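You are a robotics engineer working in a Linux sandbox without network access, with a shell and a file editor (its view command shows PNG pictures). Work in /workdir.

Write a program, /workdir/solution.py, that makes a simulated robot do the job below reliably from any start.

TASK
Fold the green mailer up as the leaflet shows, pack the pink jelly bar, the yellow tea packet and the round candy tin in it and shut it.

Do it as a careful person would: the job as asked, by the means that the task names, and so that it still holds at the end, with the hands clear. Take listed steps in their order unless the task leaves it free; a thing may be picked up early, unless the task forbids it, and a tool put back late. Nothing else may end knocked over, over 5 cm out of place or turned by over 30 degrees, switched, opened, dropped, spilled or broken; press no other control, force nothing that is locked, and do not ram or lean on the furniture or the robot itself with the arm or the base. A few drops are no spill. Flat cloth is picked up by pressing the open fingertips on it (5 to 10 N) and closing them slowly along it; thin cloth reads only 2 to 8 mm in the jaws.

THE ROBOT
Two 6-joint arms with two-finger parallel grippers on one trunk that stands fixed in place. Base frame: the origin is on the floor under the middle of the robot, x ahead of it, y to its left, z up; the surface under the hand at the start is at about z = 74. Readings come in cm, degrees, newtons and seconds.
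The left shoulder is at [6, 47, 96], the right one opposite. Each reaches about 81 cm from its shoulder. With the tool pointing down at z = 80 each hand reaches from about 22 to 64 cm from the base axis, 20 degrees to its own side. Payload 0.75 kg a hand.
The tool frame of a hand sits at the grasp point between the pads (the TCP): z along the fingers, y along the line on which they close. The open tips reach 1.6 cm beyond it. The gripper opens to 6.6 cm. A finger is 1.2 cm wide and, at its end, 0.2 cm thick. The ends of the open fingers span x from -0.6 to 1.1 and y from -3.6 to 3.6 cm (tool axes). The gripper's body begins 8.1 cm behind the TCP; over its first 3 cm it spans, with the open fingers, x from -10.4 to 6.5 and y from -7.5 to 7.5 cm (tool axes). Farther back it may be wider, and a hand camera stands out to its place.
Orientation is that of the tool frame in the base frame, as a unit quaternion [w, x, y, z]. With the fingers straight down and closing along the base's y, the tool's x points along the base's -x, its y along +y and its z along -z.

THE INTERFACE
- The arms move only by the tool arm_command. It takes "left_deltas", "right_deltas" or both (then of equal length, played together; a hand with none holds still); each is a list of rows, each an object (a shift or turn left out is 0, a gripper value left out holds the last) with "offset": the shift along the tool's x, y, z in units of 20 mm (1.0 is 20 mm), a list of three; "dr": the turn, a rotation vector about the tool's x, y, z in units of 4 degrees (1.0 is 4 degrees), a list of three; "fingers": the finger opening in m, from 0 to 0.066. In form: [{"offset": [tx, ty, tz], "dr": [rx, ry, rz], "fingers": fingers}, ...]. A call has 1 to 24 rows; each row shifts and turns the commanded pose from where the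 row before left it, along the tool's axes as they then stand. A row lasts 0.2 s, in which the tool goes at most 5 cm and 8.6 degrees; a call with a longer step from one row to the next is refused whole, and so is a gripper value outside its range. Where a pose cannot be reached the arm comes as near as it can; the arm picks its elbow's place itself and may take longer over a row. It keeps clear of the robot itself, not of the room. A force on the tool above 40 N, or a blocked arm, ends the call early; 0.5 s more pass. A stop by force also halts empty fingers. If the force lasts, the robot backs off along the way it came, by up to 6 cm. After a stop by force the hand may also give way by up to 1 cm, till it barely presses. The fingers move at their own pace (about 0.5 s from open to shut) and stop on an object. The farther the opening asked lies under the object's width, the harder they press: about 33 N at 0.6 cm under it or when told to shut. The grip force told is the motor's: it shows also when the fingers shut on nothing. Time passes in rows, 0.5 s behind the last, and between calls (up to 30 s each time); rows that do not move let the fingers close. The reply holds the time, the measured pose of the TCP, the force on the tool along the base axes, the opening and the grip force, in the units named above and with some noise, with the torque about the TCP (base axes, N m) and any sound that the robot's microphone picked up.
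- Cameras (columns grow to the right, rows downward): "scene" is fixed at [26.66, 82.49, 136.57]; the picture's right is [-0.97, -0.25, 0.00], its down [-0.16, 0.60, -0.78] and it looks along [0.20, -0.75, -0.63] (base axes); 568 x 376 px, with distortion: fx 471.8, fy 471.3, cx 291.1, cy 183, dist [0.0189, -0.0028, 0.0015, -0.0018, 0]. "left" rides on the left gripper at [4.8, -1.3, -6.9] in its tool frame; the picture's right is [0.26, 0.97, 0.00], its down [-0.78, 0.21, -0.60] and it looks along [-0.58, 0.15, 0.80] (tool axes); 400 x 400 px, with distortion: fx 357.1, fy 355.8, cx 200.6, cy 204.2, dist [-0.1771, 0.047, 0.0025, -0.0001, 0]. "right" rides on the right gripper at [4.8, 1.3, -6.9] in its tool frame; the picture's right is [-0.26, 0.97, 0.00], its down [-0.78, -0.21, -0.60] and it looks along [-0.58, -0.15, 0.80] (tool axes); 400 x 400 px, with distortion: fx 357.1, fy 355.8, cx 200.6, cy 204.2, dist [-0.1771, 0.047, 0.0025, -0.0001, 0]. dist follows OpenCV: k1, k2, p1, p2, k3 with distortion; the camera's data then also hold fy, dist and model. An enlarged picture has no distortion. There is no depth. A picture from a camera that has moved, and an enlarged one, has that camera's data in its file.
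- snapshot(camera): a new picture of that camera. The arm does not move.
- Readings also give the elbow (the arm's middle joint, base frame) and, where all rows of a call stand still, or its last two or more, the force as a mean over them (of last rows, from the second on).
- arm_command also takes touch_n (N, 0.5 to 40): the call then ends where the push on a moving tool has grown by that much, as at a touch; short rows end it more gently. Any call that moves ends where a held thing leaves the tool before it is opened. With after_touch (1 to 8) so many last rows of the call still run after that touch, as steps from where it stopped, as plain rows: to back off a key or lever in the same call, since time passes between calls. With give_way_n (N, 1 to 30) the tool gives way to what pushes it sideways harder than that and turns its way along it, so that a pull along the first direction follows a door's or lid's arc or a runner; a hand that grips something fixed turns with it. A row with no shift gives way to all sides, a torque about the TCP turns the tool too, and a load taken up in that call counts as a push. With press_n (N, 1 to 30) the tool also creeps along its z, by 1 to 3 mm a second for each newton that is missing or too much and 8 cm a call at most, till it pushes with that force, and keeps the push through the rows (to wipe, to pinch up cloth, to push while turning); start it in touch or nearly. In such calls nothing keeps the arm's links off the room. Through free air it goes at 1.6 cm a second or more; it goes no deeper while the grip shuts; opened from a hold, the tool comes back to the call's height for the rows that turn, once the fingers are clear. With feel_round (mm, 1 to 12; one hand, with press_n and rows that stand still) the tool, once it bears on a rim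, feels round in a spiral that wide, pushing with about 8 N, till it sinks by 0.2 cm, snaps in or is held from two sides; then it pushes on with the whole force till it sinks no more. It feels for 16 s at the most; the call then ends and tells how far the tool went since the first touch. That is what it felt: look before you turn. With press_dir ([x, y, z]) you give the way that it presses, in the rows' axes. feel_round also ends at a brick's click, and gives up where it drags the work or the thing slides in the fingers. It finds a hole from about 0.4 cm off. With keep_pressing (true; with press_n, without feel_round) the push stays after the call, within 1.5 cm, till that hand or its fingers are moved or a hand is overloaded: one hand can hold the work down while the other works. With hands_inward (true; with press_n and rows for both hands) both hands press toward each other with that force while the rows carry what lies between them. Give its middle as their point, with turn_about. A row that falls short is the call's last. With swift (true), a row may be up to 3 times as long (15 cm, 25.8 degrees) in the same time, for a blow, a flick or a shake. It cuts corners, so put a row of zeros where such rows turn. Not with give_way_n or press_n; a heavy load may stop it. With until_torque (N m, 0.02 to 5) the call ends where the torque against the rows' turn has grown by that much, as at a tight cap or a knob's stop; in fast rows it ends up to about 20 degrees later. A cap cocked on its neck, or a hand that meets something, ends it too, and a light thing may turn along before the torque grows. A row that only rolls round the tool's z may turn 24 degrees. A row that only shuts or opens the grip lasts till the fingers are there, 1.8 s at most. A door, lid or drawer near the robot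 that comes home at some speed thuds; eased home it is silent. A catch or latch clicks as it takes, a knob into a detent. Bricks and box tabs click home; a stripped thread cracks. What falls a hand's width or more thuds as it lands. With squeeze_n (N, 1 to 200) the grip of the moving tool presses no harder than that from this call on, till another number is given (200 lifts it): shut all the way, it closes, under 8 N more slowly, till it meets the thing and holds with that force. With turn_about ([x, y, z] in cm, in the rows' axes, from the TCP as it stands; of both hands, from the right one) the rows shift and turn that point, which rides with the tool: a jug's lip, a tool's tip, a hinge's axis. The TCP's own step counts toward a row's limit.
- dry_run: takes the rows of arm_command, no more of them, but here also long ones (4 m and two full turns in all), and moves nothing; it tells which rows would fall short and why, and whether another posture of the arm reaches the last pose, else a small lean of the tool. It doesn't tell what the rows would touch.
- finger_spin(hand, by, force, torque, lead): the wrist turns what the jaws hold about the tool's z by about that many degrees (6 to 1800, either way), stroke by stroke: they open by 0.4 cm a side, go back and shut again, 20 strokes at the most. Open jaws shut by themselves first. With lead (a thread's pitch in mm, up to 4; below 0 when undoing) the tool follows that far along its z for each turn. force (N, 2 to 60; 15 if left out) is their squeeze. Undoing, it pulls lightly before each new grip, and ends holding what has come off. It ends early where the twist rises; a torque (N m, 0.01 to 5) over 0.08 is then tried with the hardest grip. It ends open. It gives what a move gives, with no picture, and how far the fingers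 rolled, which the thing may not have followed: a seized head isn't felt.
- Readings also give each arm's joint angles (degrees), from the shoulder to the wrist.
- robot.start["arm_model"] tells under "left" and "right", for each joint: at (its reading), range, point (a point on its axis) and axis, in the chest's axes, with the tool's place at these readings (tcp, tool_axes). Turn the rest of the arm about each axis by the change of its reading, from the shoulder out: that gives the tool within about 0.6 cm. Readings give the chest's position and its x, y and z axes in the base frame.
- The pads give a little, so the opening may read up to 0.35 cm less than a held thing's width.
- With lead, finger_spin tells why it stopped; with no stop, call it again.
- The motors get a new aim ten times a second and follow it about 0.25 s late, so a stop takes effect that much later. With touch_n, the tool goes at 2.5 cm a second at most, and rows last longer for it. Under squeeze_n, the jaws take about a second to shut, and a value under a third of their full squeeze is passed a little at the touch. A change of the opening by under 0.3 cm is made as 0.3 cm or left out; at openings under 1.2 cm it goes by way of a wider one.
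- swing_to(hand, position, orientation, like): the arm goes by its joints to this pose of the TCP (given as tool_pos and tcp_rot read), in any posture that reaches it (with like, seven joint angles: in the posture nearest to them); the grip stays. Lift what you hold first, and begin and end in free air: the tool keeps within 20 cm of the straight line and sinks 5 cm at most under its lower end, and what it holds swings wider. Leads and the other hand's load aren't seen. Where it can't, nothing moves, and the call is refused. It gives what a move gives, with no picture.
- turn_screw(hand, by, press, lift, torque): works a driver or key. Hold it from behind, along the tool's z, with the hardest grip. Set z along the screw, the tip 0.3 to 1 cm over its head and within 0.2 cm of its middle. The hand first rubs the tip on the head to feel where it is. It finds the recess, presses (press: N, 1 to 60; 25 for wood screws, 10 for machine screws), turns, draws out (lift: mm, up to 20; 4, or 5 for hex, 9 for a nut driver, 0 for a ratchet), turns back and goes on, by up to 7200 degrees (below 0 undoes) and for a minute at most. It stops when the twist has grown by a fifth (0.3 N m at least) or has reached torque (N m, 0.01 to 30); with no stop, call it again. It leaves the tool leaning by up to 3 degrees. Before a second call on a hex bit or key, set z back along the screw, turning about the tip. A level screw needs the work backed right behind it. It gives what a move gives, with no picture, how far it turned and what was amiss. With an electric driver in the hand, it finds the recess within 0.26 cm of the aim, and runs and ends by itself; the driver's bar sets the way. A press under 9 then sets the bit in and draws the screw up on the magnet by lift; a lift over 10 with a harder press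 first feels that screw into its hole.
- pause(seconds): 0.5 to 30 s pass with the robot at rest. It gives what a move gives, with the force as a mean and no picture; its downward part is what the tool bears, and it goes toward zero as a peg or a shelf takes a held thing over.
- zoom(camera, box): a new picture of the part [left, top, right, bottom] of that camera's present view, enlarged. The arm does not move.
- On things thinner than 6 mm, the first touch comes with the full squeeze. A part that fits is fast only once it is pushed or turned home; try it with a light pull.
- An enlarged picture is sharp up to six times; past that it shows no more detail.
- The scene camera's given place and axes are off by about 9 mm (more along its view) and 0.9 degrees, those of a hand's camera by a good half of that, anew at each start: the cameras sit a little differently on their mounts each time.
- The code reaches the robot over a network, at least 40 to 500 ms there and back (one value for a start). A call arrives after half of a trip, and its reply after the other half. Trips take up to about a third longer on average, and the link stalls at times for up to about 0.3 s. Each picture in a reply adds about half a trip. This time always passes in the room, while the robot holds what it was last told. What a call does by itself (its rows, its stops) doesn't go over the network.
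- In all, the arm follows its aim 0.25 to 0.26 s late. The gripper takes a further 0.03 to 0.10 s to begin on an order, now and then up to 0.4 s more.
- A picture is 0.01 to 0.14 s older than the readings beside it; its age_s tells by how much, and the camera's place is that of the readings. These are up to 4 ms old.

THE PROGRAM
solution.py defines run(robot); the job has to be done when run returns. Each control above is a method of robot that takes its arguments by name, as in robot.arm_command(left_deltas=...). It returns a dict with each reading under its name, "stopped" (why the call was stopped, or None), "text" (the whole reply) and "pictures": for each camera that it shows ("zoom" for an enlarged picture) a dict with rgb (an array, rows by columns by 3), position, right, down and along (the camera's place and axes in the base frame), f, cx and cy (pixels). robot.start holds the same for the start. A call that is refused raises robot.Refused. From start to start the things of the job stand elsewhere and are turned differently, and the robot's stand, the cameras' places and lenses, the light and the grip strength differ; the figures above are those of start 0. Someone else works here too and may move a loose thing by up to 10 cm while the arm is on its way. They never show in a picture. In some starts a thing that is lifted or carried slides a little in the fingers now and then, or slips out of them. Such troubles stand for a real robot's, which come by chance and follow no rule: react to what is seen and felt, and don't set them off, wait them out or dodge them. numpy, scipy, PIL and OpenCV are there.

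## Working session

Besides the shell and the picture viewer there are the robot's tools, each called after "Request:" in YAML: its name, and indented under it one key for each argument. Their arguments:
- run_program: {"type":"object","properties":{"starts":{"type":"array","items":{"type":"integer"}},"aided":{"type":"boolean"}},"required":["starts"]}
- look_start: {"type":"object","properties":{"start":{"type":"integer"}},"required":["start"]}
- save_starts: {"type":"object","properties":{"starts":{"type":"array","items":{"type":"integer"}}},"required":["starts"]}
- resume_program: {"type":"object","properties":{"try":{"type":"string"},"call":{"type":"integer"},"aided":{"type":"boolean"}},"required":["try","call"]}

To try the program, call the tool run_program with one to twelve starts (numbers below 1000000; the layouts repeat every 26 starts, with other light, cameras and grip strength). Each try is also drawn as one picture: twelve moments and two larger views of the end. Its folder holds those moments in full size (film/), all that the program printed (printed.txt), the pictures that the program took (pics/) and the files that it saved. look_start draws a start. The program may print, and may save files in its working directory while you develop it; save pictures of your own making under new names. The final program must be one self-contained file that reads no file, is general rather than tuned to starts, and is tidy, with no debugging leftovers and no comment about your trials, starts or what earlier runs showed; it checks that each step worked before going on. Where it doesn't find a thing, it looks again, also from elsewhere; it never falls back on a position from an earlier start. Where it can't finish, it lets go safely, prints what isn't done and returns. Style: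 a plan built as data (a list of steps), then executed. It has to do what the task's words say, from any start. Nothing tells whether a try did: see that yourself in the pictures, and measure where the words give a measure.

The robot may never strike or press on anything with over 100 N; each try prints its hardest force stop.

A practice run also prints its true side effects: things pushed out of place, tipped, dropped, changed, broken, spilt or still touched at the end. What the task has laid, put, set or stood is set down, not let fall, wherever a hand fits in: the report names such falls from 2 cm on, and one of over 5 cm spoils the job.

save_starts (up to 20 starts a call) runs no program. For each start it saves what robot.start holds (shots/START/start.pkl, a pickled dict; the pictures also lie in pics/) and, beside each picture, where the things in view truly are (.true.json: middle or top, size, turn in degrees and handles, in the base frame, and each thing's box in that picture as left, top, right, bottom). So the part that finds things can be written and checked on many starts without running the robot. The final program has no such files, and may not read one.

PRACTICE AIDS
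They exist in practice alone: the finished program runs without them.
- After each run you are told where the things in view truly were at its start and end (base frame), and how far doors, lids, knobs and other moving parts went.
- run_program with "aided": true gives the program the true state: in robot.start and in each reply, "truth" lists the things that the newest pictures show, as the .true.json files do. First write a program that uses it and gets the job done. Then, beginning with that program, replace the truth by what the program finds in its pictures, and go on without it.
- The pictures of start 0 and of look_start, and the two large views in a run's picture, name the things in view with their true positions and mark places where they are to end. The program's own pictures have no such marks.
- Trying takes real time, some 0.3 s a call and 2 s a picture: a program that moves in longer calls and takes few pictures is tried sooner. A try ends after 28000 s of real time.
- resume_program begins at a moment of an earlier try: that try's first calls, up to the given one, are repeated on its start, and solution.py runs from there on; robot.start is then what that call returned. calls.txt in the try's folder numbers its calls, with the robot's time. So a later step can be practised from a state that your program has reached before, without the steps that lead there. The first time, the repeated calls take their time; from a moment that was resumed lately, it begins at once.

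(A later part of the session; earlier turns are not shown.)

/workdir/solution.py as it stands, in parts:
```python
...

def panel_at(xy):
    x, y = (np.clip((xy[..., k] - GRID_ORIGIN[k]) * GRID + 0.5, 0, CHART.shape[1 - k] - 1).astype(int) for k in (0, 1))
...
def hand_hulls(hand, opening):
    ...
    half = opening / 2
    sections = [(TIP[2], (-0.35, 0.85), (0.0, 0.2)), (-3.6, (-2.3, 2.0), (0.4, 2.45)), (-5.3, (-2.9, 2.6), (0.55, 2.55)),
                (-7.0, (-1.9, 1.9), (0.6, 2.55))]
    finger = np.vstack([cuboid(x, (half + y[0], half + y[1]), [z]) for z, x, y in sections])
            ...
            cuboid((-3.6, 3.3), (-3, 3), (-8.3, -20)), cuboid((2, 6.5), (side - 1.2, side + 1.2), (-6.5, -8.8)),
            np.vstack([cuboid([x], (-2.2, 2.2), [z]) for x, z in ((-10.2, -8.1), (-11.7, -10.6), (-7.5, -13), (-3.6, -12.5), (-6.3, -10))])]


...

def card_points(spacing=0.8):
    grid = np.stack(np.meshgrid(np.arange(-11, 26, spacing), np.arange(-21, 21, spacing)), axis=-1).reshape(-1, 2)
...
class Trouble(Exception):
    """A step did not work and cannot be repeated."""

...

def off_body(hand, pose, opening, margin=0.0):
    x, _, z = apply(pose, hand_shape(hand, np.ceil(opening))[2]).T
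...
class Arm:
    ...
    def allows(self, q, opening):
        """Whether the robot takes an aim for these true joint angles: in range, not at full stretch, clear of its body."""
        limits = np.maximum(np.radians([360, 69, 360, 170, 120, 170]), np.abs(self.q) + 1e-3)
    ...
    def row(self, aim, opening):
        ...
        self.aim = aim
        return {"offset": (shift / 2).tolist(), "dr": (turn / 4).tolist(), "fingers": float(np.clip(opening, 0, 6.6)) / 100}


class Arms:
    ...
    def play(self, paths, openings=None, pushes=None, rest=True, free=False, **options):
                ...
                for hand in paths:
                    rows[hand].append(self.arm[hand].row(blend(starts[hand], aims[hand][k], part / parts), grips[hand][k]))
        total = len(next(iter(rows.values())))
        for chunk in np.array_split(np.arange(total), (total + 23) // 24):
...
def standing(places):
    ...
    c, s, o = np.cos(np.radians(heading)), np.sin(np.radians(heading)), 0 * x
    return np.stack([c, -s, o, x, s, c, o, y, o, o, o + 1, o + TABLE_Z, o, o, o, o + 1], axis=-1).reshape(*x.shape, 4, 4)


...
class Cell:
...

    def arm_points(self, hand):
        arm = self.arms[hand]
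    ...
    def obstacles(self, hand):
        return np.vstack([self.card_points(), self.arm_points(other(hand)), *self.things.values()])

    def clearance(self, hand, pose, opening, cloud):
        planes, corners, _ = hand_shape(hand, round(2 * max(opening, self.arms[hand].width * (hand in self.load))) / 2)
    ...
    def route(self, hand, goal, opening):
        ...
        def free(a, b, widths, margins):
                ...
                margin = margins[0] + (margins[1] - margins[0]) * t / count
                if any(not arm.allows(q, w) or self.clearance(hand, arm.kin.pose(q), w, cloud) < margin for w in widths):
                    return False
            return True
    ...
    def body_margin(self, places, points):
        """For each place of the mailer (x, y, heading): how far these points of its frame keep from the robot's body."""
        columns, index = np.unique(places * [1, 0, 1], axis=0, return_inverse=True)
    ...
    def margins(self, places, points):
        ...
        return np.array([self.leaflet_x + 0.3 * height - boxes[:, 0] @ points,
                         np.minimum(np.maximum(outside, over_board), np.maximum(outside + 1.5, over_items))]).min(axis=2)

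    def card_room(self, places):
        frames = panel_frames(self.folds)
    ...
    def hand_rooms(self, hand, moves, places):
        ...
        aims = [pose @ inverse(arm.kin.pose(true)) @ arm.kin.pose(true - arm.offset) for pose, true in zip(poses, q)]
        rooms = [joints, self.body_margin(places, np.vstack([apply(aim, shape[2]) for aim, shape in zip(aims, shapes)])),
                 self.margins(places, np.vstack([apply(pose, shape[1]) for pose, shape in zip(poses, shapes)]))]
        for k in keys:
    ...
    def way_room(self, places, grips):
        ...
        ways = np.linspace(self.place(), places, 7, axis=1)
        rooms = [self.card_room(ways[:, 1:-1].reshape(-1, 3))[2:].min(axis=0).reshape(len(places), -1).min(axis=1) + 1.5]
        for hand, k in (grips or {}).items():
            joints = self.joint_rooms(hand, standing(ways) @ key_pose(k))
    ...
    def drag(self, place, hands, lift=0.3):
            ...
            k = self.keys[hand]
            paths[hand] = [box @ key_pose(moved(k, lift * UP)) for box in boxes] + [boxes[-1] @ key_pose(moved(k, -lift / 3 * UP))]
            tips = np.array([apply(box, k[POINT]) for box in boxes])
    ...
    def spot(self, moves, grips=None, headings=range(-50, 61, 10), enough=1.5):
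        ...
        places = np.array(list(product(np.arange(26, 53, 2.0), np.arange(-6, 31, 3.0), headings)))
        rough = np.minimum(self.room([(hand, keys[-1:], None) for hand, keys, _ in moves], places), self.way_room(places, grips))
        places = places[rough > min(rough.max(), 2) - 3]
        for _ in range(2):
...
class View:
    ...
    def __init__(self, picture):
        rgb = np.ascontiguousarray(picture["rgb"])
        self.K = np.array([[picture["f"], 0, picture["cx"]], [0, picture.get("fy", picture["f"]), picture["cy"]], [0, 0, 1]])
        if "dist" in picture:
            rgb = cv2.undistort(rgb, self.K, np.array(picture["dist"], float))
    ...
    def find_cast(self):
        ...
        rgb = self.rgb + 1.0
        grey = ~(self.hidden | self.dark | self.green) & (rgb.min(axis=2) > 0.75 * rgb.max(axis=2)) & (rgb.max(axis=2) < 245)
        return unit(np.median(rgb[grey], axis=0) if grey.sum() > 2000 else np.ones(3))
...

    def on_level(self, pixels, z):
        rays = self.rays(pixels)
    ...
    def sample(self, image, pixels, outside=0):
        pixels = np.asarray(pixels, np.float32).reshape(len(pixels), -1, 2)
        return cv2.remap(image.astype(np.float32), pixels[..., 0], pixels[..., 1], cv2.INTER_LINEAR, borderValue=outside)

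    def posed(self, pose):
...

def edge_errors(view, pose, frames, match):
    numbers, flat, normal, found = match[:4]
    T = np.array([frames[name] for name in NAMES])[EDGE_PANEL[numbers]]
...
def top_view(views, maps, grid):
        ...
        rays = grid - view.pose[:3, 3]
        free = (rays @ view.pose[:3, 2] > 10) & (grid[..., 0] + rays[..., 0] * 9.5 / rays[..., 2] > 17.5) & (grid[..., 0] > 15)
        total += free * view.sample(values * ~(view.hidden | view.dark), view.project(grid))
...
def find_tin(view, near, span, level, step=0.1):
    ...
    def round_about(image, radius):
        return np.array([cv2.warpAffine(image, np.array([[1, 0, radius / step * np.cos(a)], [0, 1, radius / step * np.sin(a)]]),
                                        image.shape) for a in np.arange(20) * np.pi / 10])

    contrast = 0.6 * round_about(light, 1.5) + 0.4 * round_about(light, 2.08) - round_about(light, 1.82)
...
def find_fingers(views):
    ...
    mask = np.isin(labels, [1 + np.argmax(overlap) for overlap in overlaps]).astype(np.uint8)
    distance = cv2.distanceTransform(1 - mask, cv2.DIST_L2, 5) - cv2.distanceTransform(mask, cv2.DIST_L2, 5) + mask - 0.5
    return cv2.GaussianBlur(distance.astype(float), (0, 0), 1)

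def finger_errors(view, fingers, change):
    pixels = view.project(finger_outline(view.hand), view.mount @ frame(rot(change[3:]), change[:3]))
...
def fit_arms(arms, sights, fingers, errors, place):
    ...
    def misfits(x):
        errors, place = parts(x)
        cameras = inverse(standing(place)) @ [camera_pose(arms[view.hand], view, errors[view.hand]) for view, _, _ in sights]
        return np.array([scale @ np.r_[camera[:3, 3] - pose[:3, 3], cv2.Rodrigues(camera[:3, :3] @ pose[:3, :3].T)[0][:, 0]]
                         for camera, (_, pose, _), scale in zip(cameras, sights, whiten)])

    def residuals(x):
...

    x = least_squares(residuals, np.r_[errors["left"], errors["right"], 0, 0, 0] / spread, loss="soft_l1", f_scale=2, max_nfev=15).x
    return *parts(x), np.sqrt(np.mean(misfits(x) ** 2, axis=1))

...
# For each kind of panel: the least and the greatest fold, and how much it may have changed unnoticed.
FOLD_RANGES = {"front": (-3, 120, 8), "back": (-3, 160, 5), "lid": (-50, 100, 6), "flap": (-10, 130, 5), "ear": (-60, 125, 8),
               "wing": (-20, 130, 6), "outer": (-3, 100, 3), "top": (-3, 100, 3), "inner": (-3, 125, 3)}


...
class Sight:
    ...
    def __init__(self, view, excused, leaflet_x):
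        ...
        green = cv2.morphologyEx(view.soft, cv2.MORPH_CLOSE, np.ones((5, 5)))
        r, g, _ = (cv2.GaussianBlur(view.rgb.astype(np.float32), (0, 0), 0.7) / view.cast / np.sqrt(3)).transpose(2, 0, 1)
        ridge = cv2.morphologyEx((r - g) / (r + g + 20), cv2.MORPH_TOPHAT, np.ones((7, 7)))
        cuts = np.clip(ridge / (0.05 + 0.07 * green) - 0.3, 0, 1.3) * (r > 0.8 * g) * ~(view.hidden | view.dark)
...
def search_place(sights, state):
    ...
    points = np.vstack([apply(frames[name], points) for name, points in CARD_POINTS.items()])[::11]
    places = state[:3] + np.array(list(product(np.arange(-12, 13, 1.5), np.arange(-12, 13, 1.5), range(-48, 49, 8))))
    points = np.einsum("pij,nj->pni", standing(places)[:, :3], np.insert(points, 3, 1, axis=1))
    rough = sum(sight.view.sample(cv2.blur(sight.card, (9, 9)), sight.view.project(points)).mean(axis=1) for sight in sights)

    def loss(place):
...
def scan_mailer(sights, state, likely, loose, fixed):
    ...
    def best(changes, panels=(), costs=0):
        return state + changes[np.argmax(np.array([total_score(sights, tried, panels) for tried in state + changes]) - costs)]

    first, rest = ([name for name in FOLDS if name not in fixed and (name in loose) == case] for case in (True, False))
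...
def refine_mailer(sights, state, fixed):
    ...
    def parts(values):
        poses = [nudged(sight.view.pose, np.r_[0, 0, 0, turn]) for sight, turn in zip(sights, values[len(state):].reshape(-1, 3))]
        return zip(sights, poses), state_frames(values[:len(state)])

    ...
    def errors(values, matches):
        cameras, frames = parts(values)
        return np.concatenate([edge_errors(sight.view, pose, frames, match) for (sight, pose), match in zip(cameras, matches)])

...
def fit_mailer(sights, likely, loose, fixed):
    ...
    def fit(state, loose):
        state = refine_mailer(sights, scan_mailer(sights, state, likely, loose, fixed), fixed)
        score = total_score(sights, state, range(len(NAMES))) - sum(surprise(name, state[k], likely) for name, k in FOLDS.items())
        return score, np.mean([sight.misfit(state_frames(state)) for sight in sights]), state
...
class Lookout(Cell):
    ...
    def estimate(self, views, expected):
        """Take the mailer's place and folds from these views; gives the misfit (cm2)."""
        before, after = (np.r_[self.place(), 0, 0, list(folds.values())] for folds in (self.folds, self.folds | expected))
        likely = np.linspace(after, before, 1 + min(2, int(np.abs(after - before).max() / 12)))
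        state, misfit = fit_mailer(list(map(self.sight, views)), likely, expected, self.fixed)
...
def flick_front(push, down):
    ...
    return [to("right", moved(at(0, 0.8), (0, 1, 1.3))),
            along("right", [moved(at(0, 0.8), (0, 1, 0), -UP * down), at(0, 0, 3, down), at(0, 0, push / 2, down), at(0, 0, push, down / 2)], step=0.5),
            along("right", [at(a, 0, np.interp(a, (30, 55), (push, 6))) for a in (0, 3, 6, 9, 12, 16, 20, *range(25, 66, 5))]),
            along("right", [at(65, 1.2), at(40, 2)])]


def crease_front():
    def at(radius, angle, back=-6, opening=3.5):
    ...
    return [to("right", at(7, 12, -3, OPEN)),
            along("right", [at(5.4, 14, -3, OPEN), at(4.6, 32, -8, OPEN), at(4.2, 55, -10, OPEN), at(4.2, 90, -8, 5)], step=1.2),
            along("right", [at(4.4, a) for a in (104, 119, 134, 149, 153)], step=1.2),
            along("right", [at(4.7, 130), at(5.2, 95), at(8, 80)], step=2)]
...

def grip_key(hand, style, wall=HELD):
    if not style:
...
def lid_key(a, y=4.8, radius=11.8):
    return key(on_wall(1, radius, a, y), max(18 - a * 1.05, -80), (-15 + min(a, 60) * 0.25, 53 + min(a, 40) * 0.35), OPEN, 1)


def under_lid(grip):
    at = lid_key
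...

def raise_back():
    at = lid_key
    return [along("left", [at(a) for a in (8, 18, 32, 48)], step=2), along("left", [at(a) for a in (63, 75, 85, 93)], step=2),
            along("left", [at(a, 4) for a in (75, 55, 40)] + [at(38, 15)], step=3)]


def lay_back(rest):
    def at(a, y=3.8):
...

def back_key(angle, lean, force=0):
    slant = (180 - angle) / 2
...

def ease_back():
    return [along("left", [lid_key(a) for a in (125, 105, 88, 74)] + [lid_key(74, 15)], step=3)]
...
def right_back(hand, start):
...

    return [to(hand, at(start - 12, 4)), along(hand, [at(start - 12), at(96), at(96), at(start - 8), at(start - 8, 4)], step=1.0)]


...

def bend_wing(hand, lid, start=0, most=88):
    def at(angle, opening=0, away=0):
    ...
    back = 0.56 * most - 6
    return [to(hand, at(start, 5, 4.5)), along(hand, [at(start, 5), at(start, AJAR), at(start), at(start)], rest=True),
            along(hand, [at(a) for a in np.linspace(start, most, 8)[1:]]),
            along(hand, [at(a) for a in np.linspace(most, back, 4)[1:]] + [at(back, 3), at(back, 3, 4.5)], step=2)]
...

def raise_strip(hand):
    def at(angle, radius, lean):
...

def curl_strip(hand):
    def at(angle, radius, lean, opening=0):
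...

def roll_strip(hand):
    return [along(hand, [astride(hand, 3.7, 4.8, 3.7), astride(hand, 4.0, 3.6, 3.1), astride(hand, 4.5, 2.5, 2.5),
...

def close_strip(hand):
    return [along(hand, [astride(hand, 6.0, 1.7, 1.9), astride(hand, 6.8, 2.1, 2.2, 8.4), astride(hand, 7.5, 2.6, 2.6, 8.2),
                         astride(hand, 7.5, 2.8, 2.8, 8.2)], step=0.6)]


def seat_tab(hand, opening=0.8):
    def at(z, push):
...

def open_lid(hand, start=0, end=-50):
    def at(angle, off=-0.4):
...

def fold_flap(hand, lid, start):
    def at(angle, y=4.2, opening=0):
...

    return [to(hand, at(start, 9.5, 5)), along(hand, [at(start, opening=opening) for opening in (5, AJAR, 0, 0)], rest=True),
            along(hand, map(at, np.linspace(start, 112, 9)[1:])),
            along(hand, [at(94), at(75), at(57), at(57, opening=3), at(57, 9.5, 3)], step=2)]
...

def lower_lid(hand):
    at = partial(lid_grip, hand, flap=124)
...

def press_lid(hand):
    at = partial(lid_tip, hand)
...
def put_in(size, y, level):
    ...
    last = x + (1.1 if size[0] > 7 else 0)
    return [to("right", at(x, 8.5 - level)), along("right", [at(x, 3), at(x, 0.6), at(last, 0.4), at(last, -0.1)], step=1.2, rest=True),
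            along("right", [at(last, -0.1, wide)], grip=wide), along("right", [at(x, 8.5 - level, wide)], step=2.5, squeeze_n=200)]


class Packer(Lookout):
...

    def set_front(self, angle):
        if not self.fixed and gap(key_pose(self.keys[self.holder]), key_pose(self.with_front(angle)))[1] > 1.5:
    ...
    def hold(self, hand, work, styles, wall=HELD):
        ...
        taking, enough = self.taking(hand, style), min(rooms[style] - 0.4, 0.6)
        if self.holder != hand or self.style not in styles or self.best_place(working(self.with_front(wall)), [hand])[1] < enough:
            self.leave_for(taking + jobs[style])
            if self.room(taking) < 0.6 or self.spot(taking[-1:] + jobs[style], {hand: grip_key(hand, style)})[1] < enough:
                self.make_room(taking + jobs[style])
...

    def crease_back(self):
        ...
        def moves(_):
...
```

```bash
cd /workdir && cat > tidy.py <<'E'
import re
def sub(f, old, new):
    p=f'/workdir/src/{f}.py'; s=open(p).read()
    assert s.count(old)==1,(f,old,s.count(old))
    open(p,'w').write(s.replace(old,new))
def doc(f, name, text, indent=0):
    p=f'/workdir/src/{f}.py'; s=open(p).read()
    m=list(re.finditer(r'^'+' '*indent+r'def '+name+r'\(.*\):\n',s,re.M))
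    assert len(m)==1,(f,name,len(m))
    e=m[0].end()
    assert '"""' not in s[e:].split('\n')[0],(f,name)
    open(p,'w').write(s[:e]+' '*(indent+4)+'"""'+text+'"""\n'+s[e:])

# long lines
sub('model','''    sections = [(TIP[2], (-0.35, 0.85), (0.0, 0.2)), (-3.6, (-2.3, 2.0), (0.4, 2.45)), (-5.3, (-2.9, 2.6), (0.55, 2.55)),
                (-7.0, (-1.9, 1.9), (0.6, 2.55))]''','''    sections = [(TIP[2], (-0.35, 0.85), (0.0, 0.2)), (-3.6, (-2.3, 2.0), (0.4, 2.45)),
                (-5.3, (-2.9, 2.6), (0.55, 2.55)), (-7.0, (-1.9, 1.9), (0.6, 2.55))]''')
sub('model','''            np.vstack([cuboid([x], (-2.2, 2.2), [z]) for x, z in (''','''            np.vstack([cuboid([x], (-2.2, 2.2), [z])
                       for x, z in (''')
sub('motion','''"""Whether the robot takes an aim for these true joint angles: in range, not at full stretch, clear of its body."""''','''"""Whether the robot takes an aim at these true joints: in range, not at full stretch, clear of its body."""''')
sub('motion','''(turn / 4).tolist(), "fingers"''','''(turn / 4).tolist(),
                "fingers"''')
sub('motion','''.row(blend(starts[hand], aims[hand][k], part / parts), grips[hand][k]))''','''.row(blend(starts[hand], aims[hand][k], part / parts),
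                                                         grips[hand][k]))''')
sub('cell','''    return np.stack([c, -s, o, x, s, c, o, y, o, o, o + 1, o + TABLE_Z, o, o, o, o + 1], axis=-1).reshape(*x.shape, 4, 4)''','''    return np.stack([c, -s, o, x, s, c, o, y, o, o, o + 1, o + TABLE_Z, o, o, o, o + 1],
                    axis=-1).reshape(*x.shape, 4, 4)''')
sub('cell','''cloud) < margin for w in widths):''','''cloud) < margin
                       for w in widths):''')
sub('cell','''how far these points of its frame keep from the robot's body."""''','''how far these points of its frame keep from the robot."""''')
sub('cell','''                         np.minimum(np.maximum(outside, over_board), np.maximum(outside + 1.5, over_items))]).min(axis=2)''','''                         np.minimum(np.maximum(outside, over_board),
                                    np.maximum(outside + 1.5, over_items))]).min(axis=2)''')
sub('cell','''        rooms = [joints, self.body_margin(''','''        rooms = [joints,
                 self.body_margin(''')
sub('cell','''        rooms = [self.card_room(ways[:, 1:-1].reshape(-1, 3))[2:].min(axis=0).reshape(len(places), -1).min(axis=1) + 1.5]''','''        rooms = [self.card_room(ways[:, 1:-1].reshape(-1, 3))[2:].min(axis=0)
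                 .reshape(len(places), -1).min(axis=1) + 1.5]''')
sub('cell','''            paths[hand] = [box @ key_pose(moved(k, lift * UP)) for box in boxes] + [boxes[-1] @ key_pose(moved(k, -lift / 3 * UP))]''','''            paths[hand] = ([box @ key_pose(moved(k, lift * UP)) for box in boxes]
                           + [boxes[-1] @ key_pose(moved(k, -lift / 3 * UP))])''')
sub('cell','''for hand, keys, _ in moves], places), self.way_room(places, grips))''','''for hand, keys, _ in moves], places),
                           self.way_room(places, grips))''')
sub('vision','''picture["cx"]], [0, picture.get("fy", picture["f"]), picture["cy"]], [0, 0, 1]])''','''picture["cx"]], [0, picture.get("fy", picture["f"]), picture["cy"]],
                           [0, 0, 1]])''')
sub('vision','''        grey = ~(self.hidden | self.dark | self.green) & (rgb.min(axis=2) > 0.75 * rgb.max(axis=2)) & (rgb.max(axis=2) < 245)''','''        grey = (~(self.hidden | self.dark | self.green) & (rgb.min(axis=2) > 0.75 * rgb.max(axis=2))
                & (rgb.max(axis=2) < 245))''')
sub('vision','''cv2.INTER_LINEAR, borderValue=outside)''','''cv2.INTER_LINEAR,
                         borderValue=outside)''')
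sub('vision','''        free = (rays @ view.pose[:3, 2] > 10) & (grid[..., 0] + rays[..., 0] * 9.5 / rays[..., 2] > 17.5) & (grid[..., 0] > 15)''','''        free = ((rays @ view.pose[:3, 2] > 10) & (grid[..., 0] + rays[..., 0] * 9.5 / rays[..., 2] > 17.5)
                & (grid[..., 0] > 15))''')
sub('vision','''        return np.array([cv2.warpAffine(image, np.array([[1, 0, radius / step * np.cos(a)], [0, 1, radius / step * np.sin(a)]]),
                                        image.shape) for a in np.arange(20) * np.pi / 10])''','''        return np.array([cv2.warpAffine(image, np.array([[1, 0, radius / step * np.cos(a)],
                                                         [0, 1, radius / step * np.sin(a)]]), image.shape)
                         for a in np.arange(20) * np.pi / 10])''')
sub('vision','''    distance = cv2.distanceTransform(1 - mask, cv2.DIST_L2, 5) - cv2.distanceTransform(mask, cv2.DIST_L2, 5) + mask - 0.5''','''    distance = (cv2.distanceTransform(1 - mask, cv2.DIST_L2, 5) - cv2.distanceTransform(mask, cv2.DIST_L2, 5)
                + mask - 0.5)''')
sub('vision','''errors[view.hand]) for view, _, _ in sights]
        return np.array([scale @ np.r_[camera[:3, 3] - pose[:3, 3], cv2''','''errors[view.hand])
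                                              for view, _, _ in sights]
        return np.array([scale @ np.r_[camera[:3, 3] - pose[:3, 3],
                                       cv2''')
sub('vision','''/ spread, loss="soft_l1", f_scale=2, max_nfev=15).x''','''/ spread,
                      loss="soft_l1", f_scale=2, max_nfev=15).x''')
sub('fit',''' "flap": (-10, 130, 5), "ear": (-60, 125, 8),
               "wing": (-20, 130, 6), "outer": (-3, 100, 3), "top": (-3, 100, 3), "inner": (-3, 125, 3)}''',''' "flap": (-10, 130, 5),
               "ear": (-60, 125, 8), "wing": (-20, 130, 6), "outer": (-3, 100, 3), "top": (-3, 100, 3),
               "inner": (-3, 125, 3)}''')
sub('fit','''        r, g, _ = (cv2.GaussianBlur(view.rgb.astype(np.float32), (0, 0), 0.7) / view.cast / np.sqrt(3)).transpose(2, 0, 1)''','''        r, g, _ = (cv2.GaussianBlur(view.rgb.astype(np.float32), (0, 0), 0.7)
                   / view.cast / np.sqrt(3)).transpose(2, 0, 1)''')
sub('fit','''    places = state[:3] + np.array(list(product(np.arange(-12, 13, 1.5), np.arange(-12, 13, 1.5), range(-48, 49, 8))))''','''    places = state[:3] + np.array(list(product(np.arange(-12, 13, 1.5), np.arange(-12, 13, 1.5), range(-48, 49, 8))))''')
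sub('fit','''sight.view.project(points)).mean(axis=1) for sight in sights)''','''sight.view.project(points)).mean(axis=1)
                for sight in sights)''')
sub('fit','''        return state + changes[np.argmax(np.array([total_score(sights, tried, panels) for tried in state + changes]) - costs)]''','''        return state + changes[np.argmax(np.array([total_score(sights, tried, panels)
                                                   for tried in state + changes]) - costs)]''')
sub('fit','''np.r_[0, 0, 0, turn]) for sight, turn in''','''np.r_[0, 0, 0, turn])
                 for sight, turn in''')
sub('fit','''frames, match) for (sight, pose), match in zip(cameras, matches)])''','''frames, match)
                               for (sight, pose), match in zip(cameras, matches)])''')
sub('fit','''        score = total_score(sights, state, range(len(NAMES))) - sum(surprise(name, state[k], likely) for name, k in FOLDS.items())''','''        score = (total_score(sights, state, range(len(NAMES)))
                 - sum(surprise(name, state[k], likely) for name, k in FOLDS.items()))''')
sub('look','''list(folds.values())] for folds in''','''list(folds.values())]
                         for folds in''')
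sub('ops','''-UP * down), at(0, 0, 3, down), at(0, 0, push / 2, down), at(0, 0, push, down / 2)], step=0.5),''','''-UP * down), at(0, 0, 3, down), at(0, 0, push / 2, down),
                            at(0, 0, push, down / 2)], step=0.5),''')
sub('ops','''(push, 6))) for a in (0, 3,''','''(push, 6)))
                            for a in (0, 3,''')
sub('ops','''at(4.2, 55, -10, OPEN), at(4.2, 90, -8, 5)], step=1.2),''','''at(4.2, 55, -10, OPEN),
                            at(4.2, 90, -8, 5)], step=1.2),''')
sub('ops','''    return key(on_wall(1, radius, a, y), max(18 - a * 1.05, -80), (-15''','''    return key(on_wall(1, radius, a, y), max(18 - a * 1.05, -80),
               (-15''')
sub('ops','''(8, 18, 32, 48)], step=2), along(''','''(8, 18, 32, 48)], step=2),
            along(''')
sub('ops','''    return [to(hand, at(start - 12, 4)), along(''','''    return [to(hand, at(start - 12, 4)),
            along(''')
sub('ops','''    return [to(hand, at(start, 5, 4.5)), along(''','''    return [to(hand, at(start, 5, 4.5)),
            along(''')
sub('ops','''    return [along(hand, [astride(hand, 6.0, 1.7, 1.9), astride(hand, 6.8, 2.1, 2.2, 8.4), astride(hand, 7.5, 2.6, 2.6, 8.2),
                         astride(hand, 7.5, 2.8, 2.8, 8.2)], step=0.6)]''','''    return [along(hand, [astride(hand, 6.0, 1.7, 1.9), astride(hand, 6.8, 2.1, 2.2, 8.4),
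                         astride(hand, 7.5, 2.6, 2.6, 8.2), astride(hand, 7.5, 2.8, 2.8, 8.2)], step=0.6)]''')
sub('ops','''    return [to(hand, at(start, 9.5, 5)), along(''','''    return [to(hand, at(start, 9.5, 5)),
            along(''')
sub('ops','''    return [to("right", at(x, 8.5 - level)), along(''','''    return [to("right", at(x, 8.5 - level)),
            along(''')
sub('ops','''grip=wide), along(''','''grip=wide),
            along(''')
sub('task','''        if self.holder != hand or self.style not in styles or self.best_place(working(self.with_front(wall)), [hand])[1] < enough:''','''        if (self.holder != hand or self.style not in styles
                or self.best_place(working(self.with_front(wall)), [hand])[1] < enough):''')
sub('task','''            if self.room(taking) < 0.6 or self.spot(taking[-1:] + jobs[style], {hand: grip_key(hand, style)})[1] < enough:''','''            if (self.room(taking) < 0.6
                    or self.spot(taking[-1:] + jobs[style], {hand: grip_key(hand, style)})[1] < enough):''')
sub('task','''            ears = [(end, self.folds[wall], self.folds[f"{hand} {wall} ear"]) for end, wall in ((1, "back"), (-1, "front"))]
            return sum((fold_ear(hand, end, HELD if end < 0 else wall, ear) for end, wall, ear in ears if ear < 84), [])''','''            both = [(end, self.folds[wall], self.folds[f"{hand} {wall} ear"])
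                    for end, wall in ((1, "back"), (-1, "front"))]
            return sum((fold_ear(hand, end, HELD if end < 0 else wall, ear) for end, wall, ear in both if ear < 84), [])''')
sub('task','''np.vstack([self.card_points(), *(points for thing''','''np.vstack([self.card_points(),
                           *(points for thing''')
sub('task','''        self.arms.play({"right": line(arm.true, frame(p=2.5 * UP) @ pose, 1.5) + line(frame(p=2.5 * UP) @ pose, pose, 1.0)},
                       {"right": opening})''','''        above = frame(p=2.5 * UP) @ pose
        self.arms.play({"right": line(arm.true, above, 1.5) + line(above, pose, 1.0)}, {"right": opening})''')
sub('task','''line(pose, frame(p=2.5 * UP) @ pose, 1.3)''','''line(pose, above, 1.3)''')
sub('task','''                self.fixed |= {name: goal[name][0] for name in locked(side)} | dict.fromkeys(["front", "back", *ears(side)], 90)''','''                self.fixed |= {name: goal[name][0] for name in locked(side)}
                self.fixed |= dict.fromkeys(["front", "back", *ears(side)], 90)''')

# docstrings
for f,n,t in [
 ('model','panel_at','The number of the panel at each of these points of the flat blank.'),
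 ('model','block','The corners of a block that stands on the origin.'),
 ('model','card_points','Points all over each panel of the flat blank.'),
 ('motion','off_body',"Whether the hand keeps clear of the robot's own body."),
 ('cell','between','Keys from a (left out) to b, at most step cm and turn degrees apart.'),
 ('vision','edge_errors','How far (pixels) the matched borders lie from the outline that this camera pose would see.'),
 ('vision','finger_errors',"How far (pixels) the fingers' outline lies from the seen one, with this change of the camera's mount."),
 ('ops','crease_front','Get a finger under the front wall and bend it far over, so that it springs back to about upright.'),
 ('ops','grip_key','The hand shut on the mailer in one of these ways, with the front wall at this angle.'),
 ('ops','lid_key','A finger of the left hand under the lid, which stands in line with the back wall at this angle.'),
 ('ops','under_lid','The right hand lifts the mailer a little, so that a finger of the left hand gets under the lid.'),
 ('ops','raise_back','Lift the lid, and the back wall with it.'),
 ('ops','lay_back',"Lay the back wall over the mailer's floor."),
 ('ops','back_key','A fingertip of the right hand on the outside of the back wall.'),
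 ('ops','ease_back','Let the back wall spring up again.'),
 ('ops','bend_wing',"Pinch one of the lid's wings and turn it inward."),
 ('ops','rock','Roll the held mailer onto one side and back.'),
 ('ops','astride','One fingertip inside a side wall and the other outside.'),
 ('ops','raise_strip','Get under a side strip and stand it up.'),
 ('ops','curl_strip','Bend the standing strip in over the ears.'),
 ('ops','roll_strip','Draw the inner wall down toward the floor.'),
 ('ops','close_strip','Squeeze the inner wall against the outer one.'),
 ('ops','seat_tab',"Push the squeezed wall down, so that its tab goes into the floor's slot."),
 ('ops','open_lid','Push the lid back with a fingertip.'),
 ('ops','on_flap',"A point d cm from the flap's crease and off cm outside its plane."),
 ('ops','fold_flap','Pinch the flap and turn it inward.'),
 ('ops','tip_lid','Tip the lid forward while curling its flap in.'),
 ('ops','lower_lid','Lower the lid till its curled flap is behind the front wall.'),
 ('ops','press_lid','Let the flap go and press the lid home.'),
 ('task','started','The folds of a side whose wall has been started.'),
 ]: doc(f,n,t)
for f,n,t in [
 ('motion','true',"The tool's pose, corrected for the joints' reading errors."),
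 ('motion','solve','The joint readings at which the tool truly has this pose, or None.'),
 ('motion','row','The row that takes the commanded pose to this aim.'),
 ('cell','arm_points','Points on a hand and its forearm.'),
 ('cell','clearance',"How far (cm) the hand and its load keep from these points, the table and the leaflet."),
 ('cell','reach','Go to a pose through free air.'),
 ('cell','play','Carry out a list of moves.'),
 ('cell','card_room',"For each place of the mailer: its room from the robot, the leaflet, the board and the table's edge."),
 ('cell','place','Where the mailer stands: x, y and heading.'),
 ('vision','on_level','Where the rays through these pixels meet a level.'),
 ('look','placed',"The view with its camera's corrected pose, and with the fingers masked."),
 ('look','learn',"Work out the cameras' mounts, the joints' errors and the blank's place from these views."),
 ('task','take','Grip the mailer in this way.'),
 ('task','set_front','Turn the held front wall to this angle.'),
 ('task','explore','Find the flat mailer, calibrate both arms on it, and survey the table.'),
 ('task','crease_back','Lay the back wall over and press it down beside its crease, so that it springs back to upright.'),
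 ('task','roll_side',"Roll a side strip over the ears and squeeze it till its tab clicks into the floor."),
 ('task','shut_lid','Tuck the flap in and press the lid home; a lid that is half shut is first raised again.'),
 ('task','pack','Set an item into the mailer, at this y and level, and see that it lies there.'),
 ('task','let_all_go','Draw both hands back from the work, the holding one last.'),
 ]: doc(f,n,t,4)

sub('arm','from contextlib import suppress','''"""Folds the green mailer, packs the jelly bar, the tea packet and the candy tin in it, and shuts it.

PLAN, at the end of this file, lists the steps. The hands' cameras are first calibrated on the flat blank. Before and
after each step a model of the folded card is fitted to their pictures; a step that has not worked is tried again.
Lengths are in cm, forces in newtons, folds and leans in degrees.
"""
from contextlib import suppress''')
sub('motion','"""A step did not work and cannot be repeated."""','"""A step did not work."""')
E
python tidy.py && sed -i 's/^def unit(v):/# ---- Geometry and kinematics ----\n\ndef unit(v):/' src/arm.py && python - <<'E'
heads={'model':'Shapes of the mailer, the items and the hands','motion':'Driving the arms','cell':'Moving among the things on the table','vision':'Pictures: calibration, the table and the items','fit':'Pictures: fitting the folded mailer','look':'Looking','ops':'Moves that fold the mailer','task':'The job'}
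for f,h in heads.items():
    p=f'/workdir/src/{f}.py'; s=open(p).read().lstrip('\n')
    open(p,'w').write(f'\n\n# ---- {h} ----\n\n'+s)
E
./mk.sh final; awk 'length>120{print NR": "length}' solution.py; python - <<'E'
import ast,difflib
def norm(d):
    s=''.join(open(f'/workdir/{d}/{f}.py').read() for f in 'arm model motion cell vision fit look ops task'.split())
    t=ast.parse(s)
    for n in ast.walk(t):
        if isinstance(n,(ast.FunctionDef,ast.ClassDef,ast.Module)) and ast.get_docstring(n): n.body=n.body[1:] or [ast.Pass()]
    return ast.unparse(t).split('\n')
for l in difflib.unified_diff(norm('old/src_076'),norm('src'),n=0,lineterm=''): print(l[:190])
E
head -32 solution.py
```

```text
1728: 123
--- 
+++ 
@@ -1684,2 +1684,2 @@
-            ears = [(end, self.folds[wall], self.folds[f'{hand} {wall} ear']) for end, wall in ((1, 'back'), (-1, 'front'))]
-            return sum((fold_ear(hand, end, HELD if end < 0 else wall, ear) for end, wall, ear in ears if ear < 84), [])
+            both = [(end, self.folds[wall], self.folds[f'{hand} {wall} ear']) for end, wall in ((1, 'back'), (-1, 'front'))]
+            return sum((fold_ear(hand, end, HELD if end < 0 else wall, ear) for end, wall, ear in both if ear < 84), [])
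@@ -1831 +1831,2 @@
-        self.arms.play({'right': line(arm.true, frame(p=2.5 * UP) @ pose, 1.5) + line(frame(p=2.5 * UP) @ pose, pose, 1.0)}, {'right': opening})
+        above = frame(p=2.5 * UP) @ pose
+        self.arms.play({'right': line(arm.true, above, 1.5) + line(above, pose, 1.0)}, {'right': opening})
@@ -1837 +1838 @@
-        self.arms.play({'right': line(pose, frame(p=2.5 * UP) @ pose, 1.3)}, rest=False)
+        self.arms.play({'right': line(pose, above, 1.3)}, rest=False)
@@ -1888 +1889,2 @@
-                self.fixed |= {name: goal[name][0] for name in locked(side)} | dict.fromkeys(['front', 'back', *ears(side)], 90)
+                self.fixed |= {name: goal[name][0] for name in locked(side)}
+                self.fixed |= dict.fromkeys(['front', 'back', *ears(side)], 90)
"""Folds the green mailer, packs the jelly bar, the tea packet and the candy tin in it, and shuts it.

PLAN, at the end of this file, lists the steps. The hands' cameras are first calibrated on the flat blank. Before and
after each step a model of the folded card is fitted to their pictures; a step that has not worked is tried again.
Lengths are in cm, forces in newtons, folds and leans in degrees.
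"""
from contextlib import suppress
from copy import copy
from functools import lru_cache, partial
from itertools import combinations, product

import cv2
import numpy as np
from scipy.ndimage import map_coordinates
from scipy.optimize import least_squares, minimize
from scipy.spatial import ConvexHull, KDTree
from scipy.spatial.transform import Rotation

HANDS = ("left", "right")
TABLE_Z = 74.0
UP = np.array([0.0, 0.0, 1.0])


# ---- Geometry and kinematics ----

def unit(v):
    v = np.asarray(v, float)
    return v / np.linalg.norm(v)


def rot(vector):
    return cv2.Rodrigues(np.asarray(vector, float))[0]
```

```bash
cd /workdir && sed -n 1728p solution.py && python - <<'E'
def sub(f, old, new):
    p=f'/workdir/src/{f}.py'; s=open(p).read()
    assert s.count(old)==1,(f,old,s.count(old))
    open(p,'w').write(s.replace(old,new))
sub('task','''    for packer.attempt in range(7):
        try:
            if packer.attempt and packer.board''','''    for attempt in range(7):
        packer.attempt = attempt
        try:
            if attempt and packer.board''')
E
grep -n "carry_out" -A22 src/dev.py | head -70
```

```text
    return fold_in(hand, from_side(hand, end, 8.0, (1.8, 2.8), (42, 57), CARD / 2, 90 - wall, 14 * (end > 0)), start, 0.85)
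246:            amiss = carry_out(c, *step)
247-            say(c.number, f'[{n}]', words[:28], 'FAILED' if amiss else f'x{c.attempt + 1}', f"t={c.robot.last['time']:.0f} cpu={time.process_time() - c.t0:.0f}", c.place().round().astype(int), short({k: c.folds[k] for k in step[2]}))
248-            if amiss: break
249-        else:
250-            c.number += 1; c.save()
251-        if last >= len(PLAN) - 1 or amiss:
252-            for h in HANDS:
253-                with suppress(Trouble): c.park(h)
254-        if not LOCAL: say('end', brief(c.truth()) if c.aided else short(c.folds))
255-    except Exception:
256-        say(traceback.format_exc()[-900:])
257-    return c
```

```bash
cd /workdir && python - <<'E'
def sub(f, old, new):
    p=f'/workdir/src/{f}.py'; s=open(p).read()
    assert s.count(old)==1,(f,old,s.count(old))
    open(p,'w').write(s.replace(old,new))
sub('ops','''    return fold_in(hand, from_side(hand, end, 8.0, (1.8, 2.8), (42, 57), CARD / 2, 90 - wall, 14 * (end > 0)), start, 0.85)''','''    place = from_side(hand, end, 8.0, (1.8, 2.8), (42, 57), CARD / 2, 90 - wall, 14 * (end > 0))
    return fold_in(hand, place, start, 0.85)''')
E
export OMP_NUM_THREADS=1; python t_kin.py 3 | cut -c1-200; ./mk.sh final; awk 'length>120{print NR": "length}' solution.py; python -c "
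import ast;ast.parse(open('solution.py').read())"; grep -n "open(\|truth\|pickle\|print(" solution.py; cp -r src old/src_077; cp solution.py old/final_077.py
```

```text
3 sim878 cpu29 gap1.6@1 s2 d10 t10  
2480:            print(f"Stopped: {amiss}. Not done: " + "; ".join(words for words, *_ in PLAN[number:]) + ".")
```

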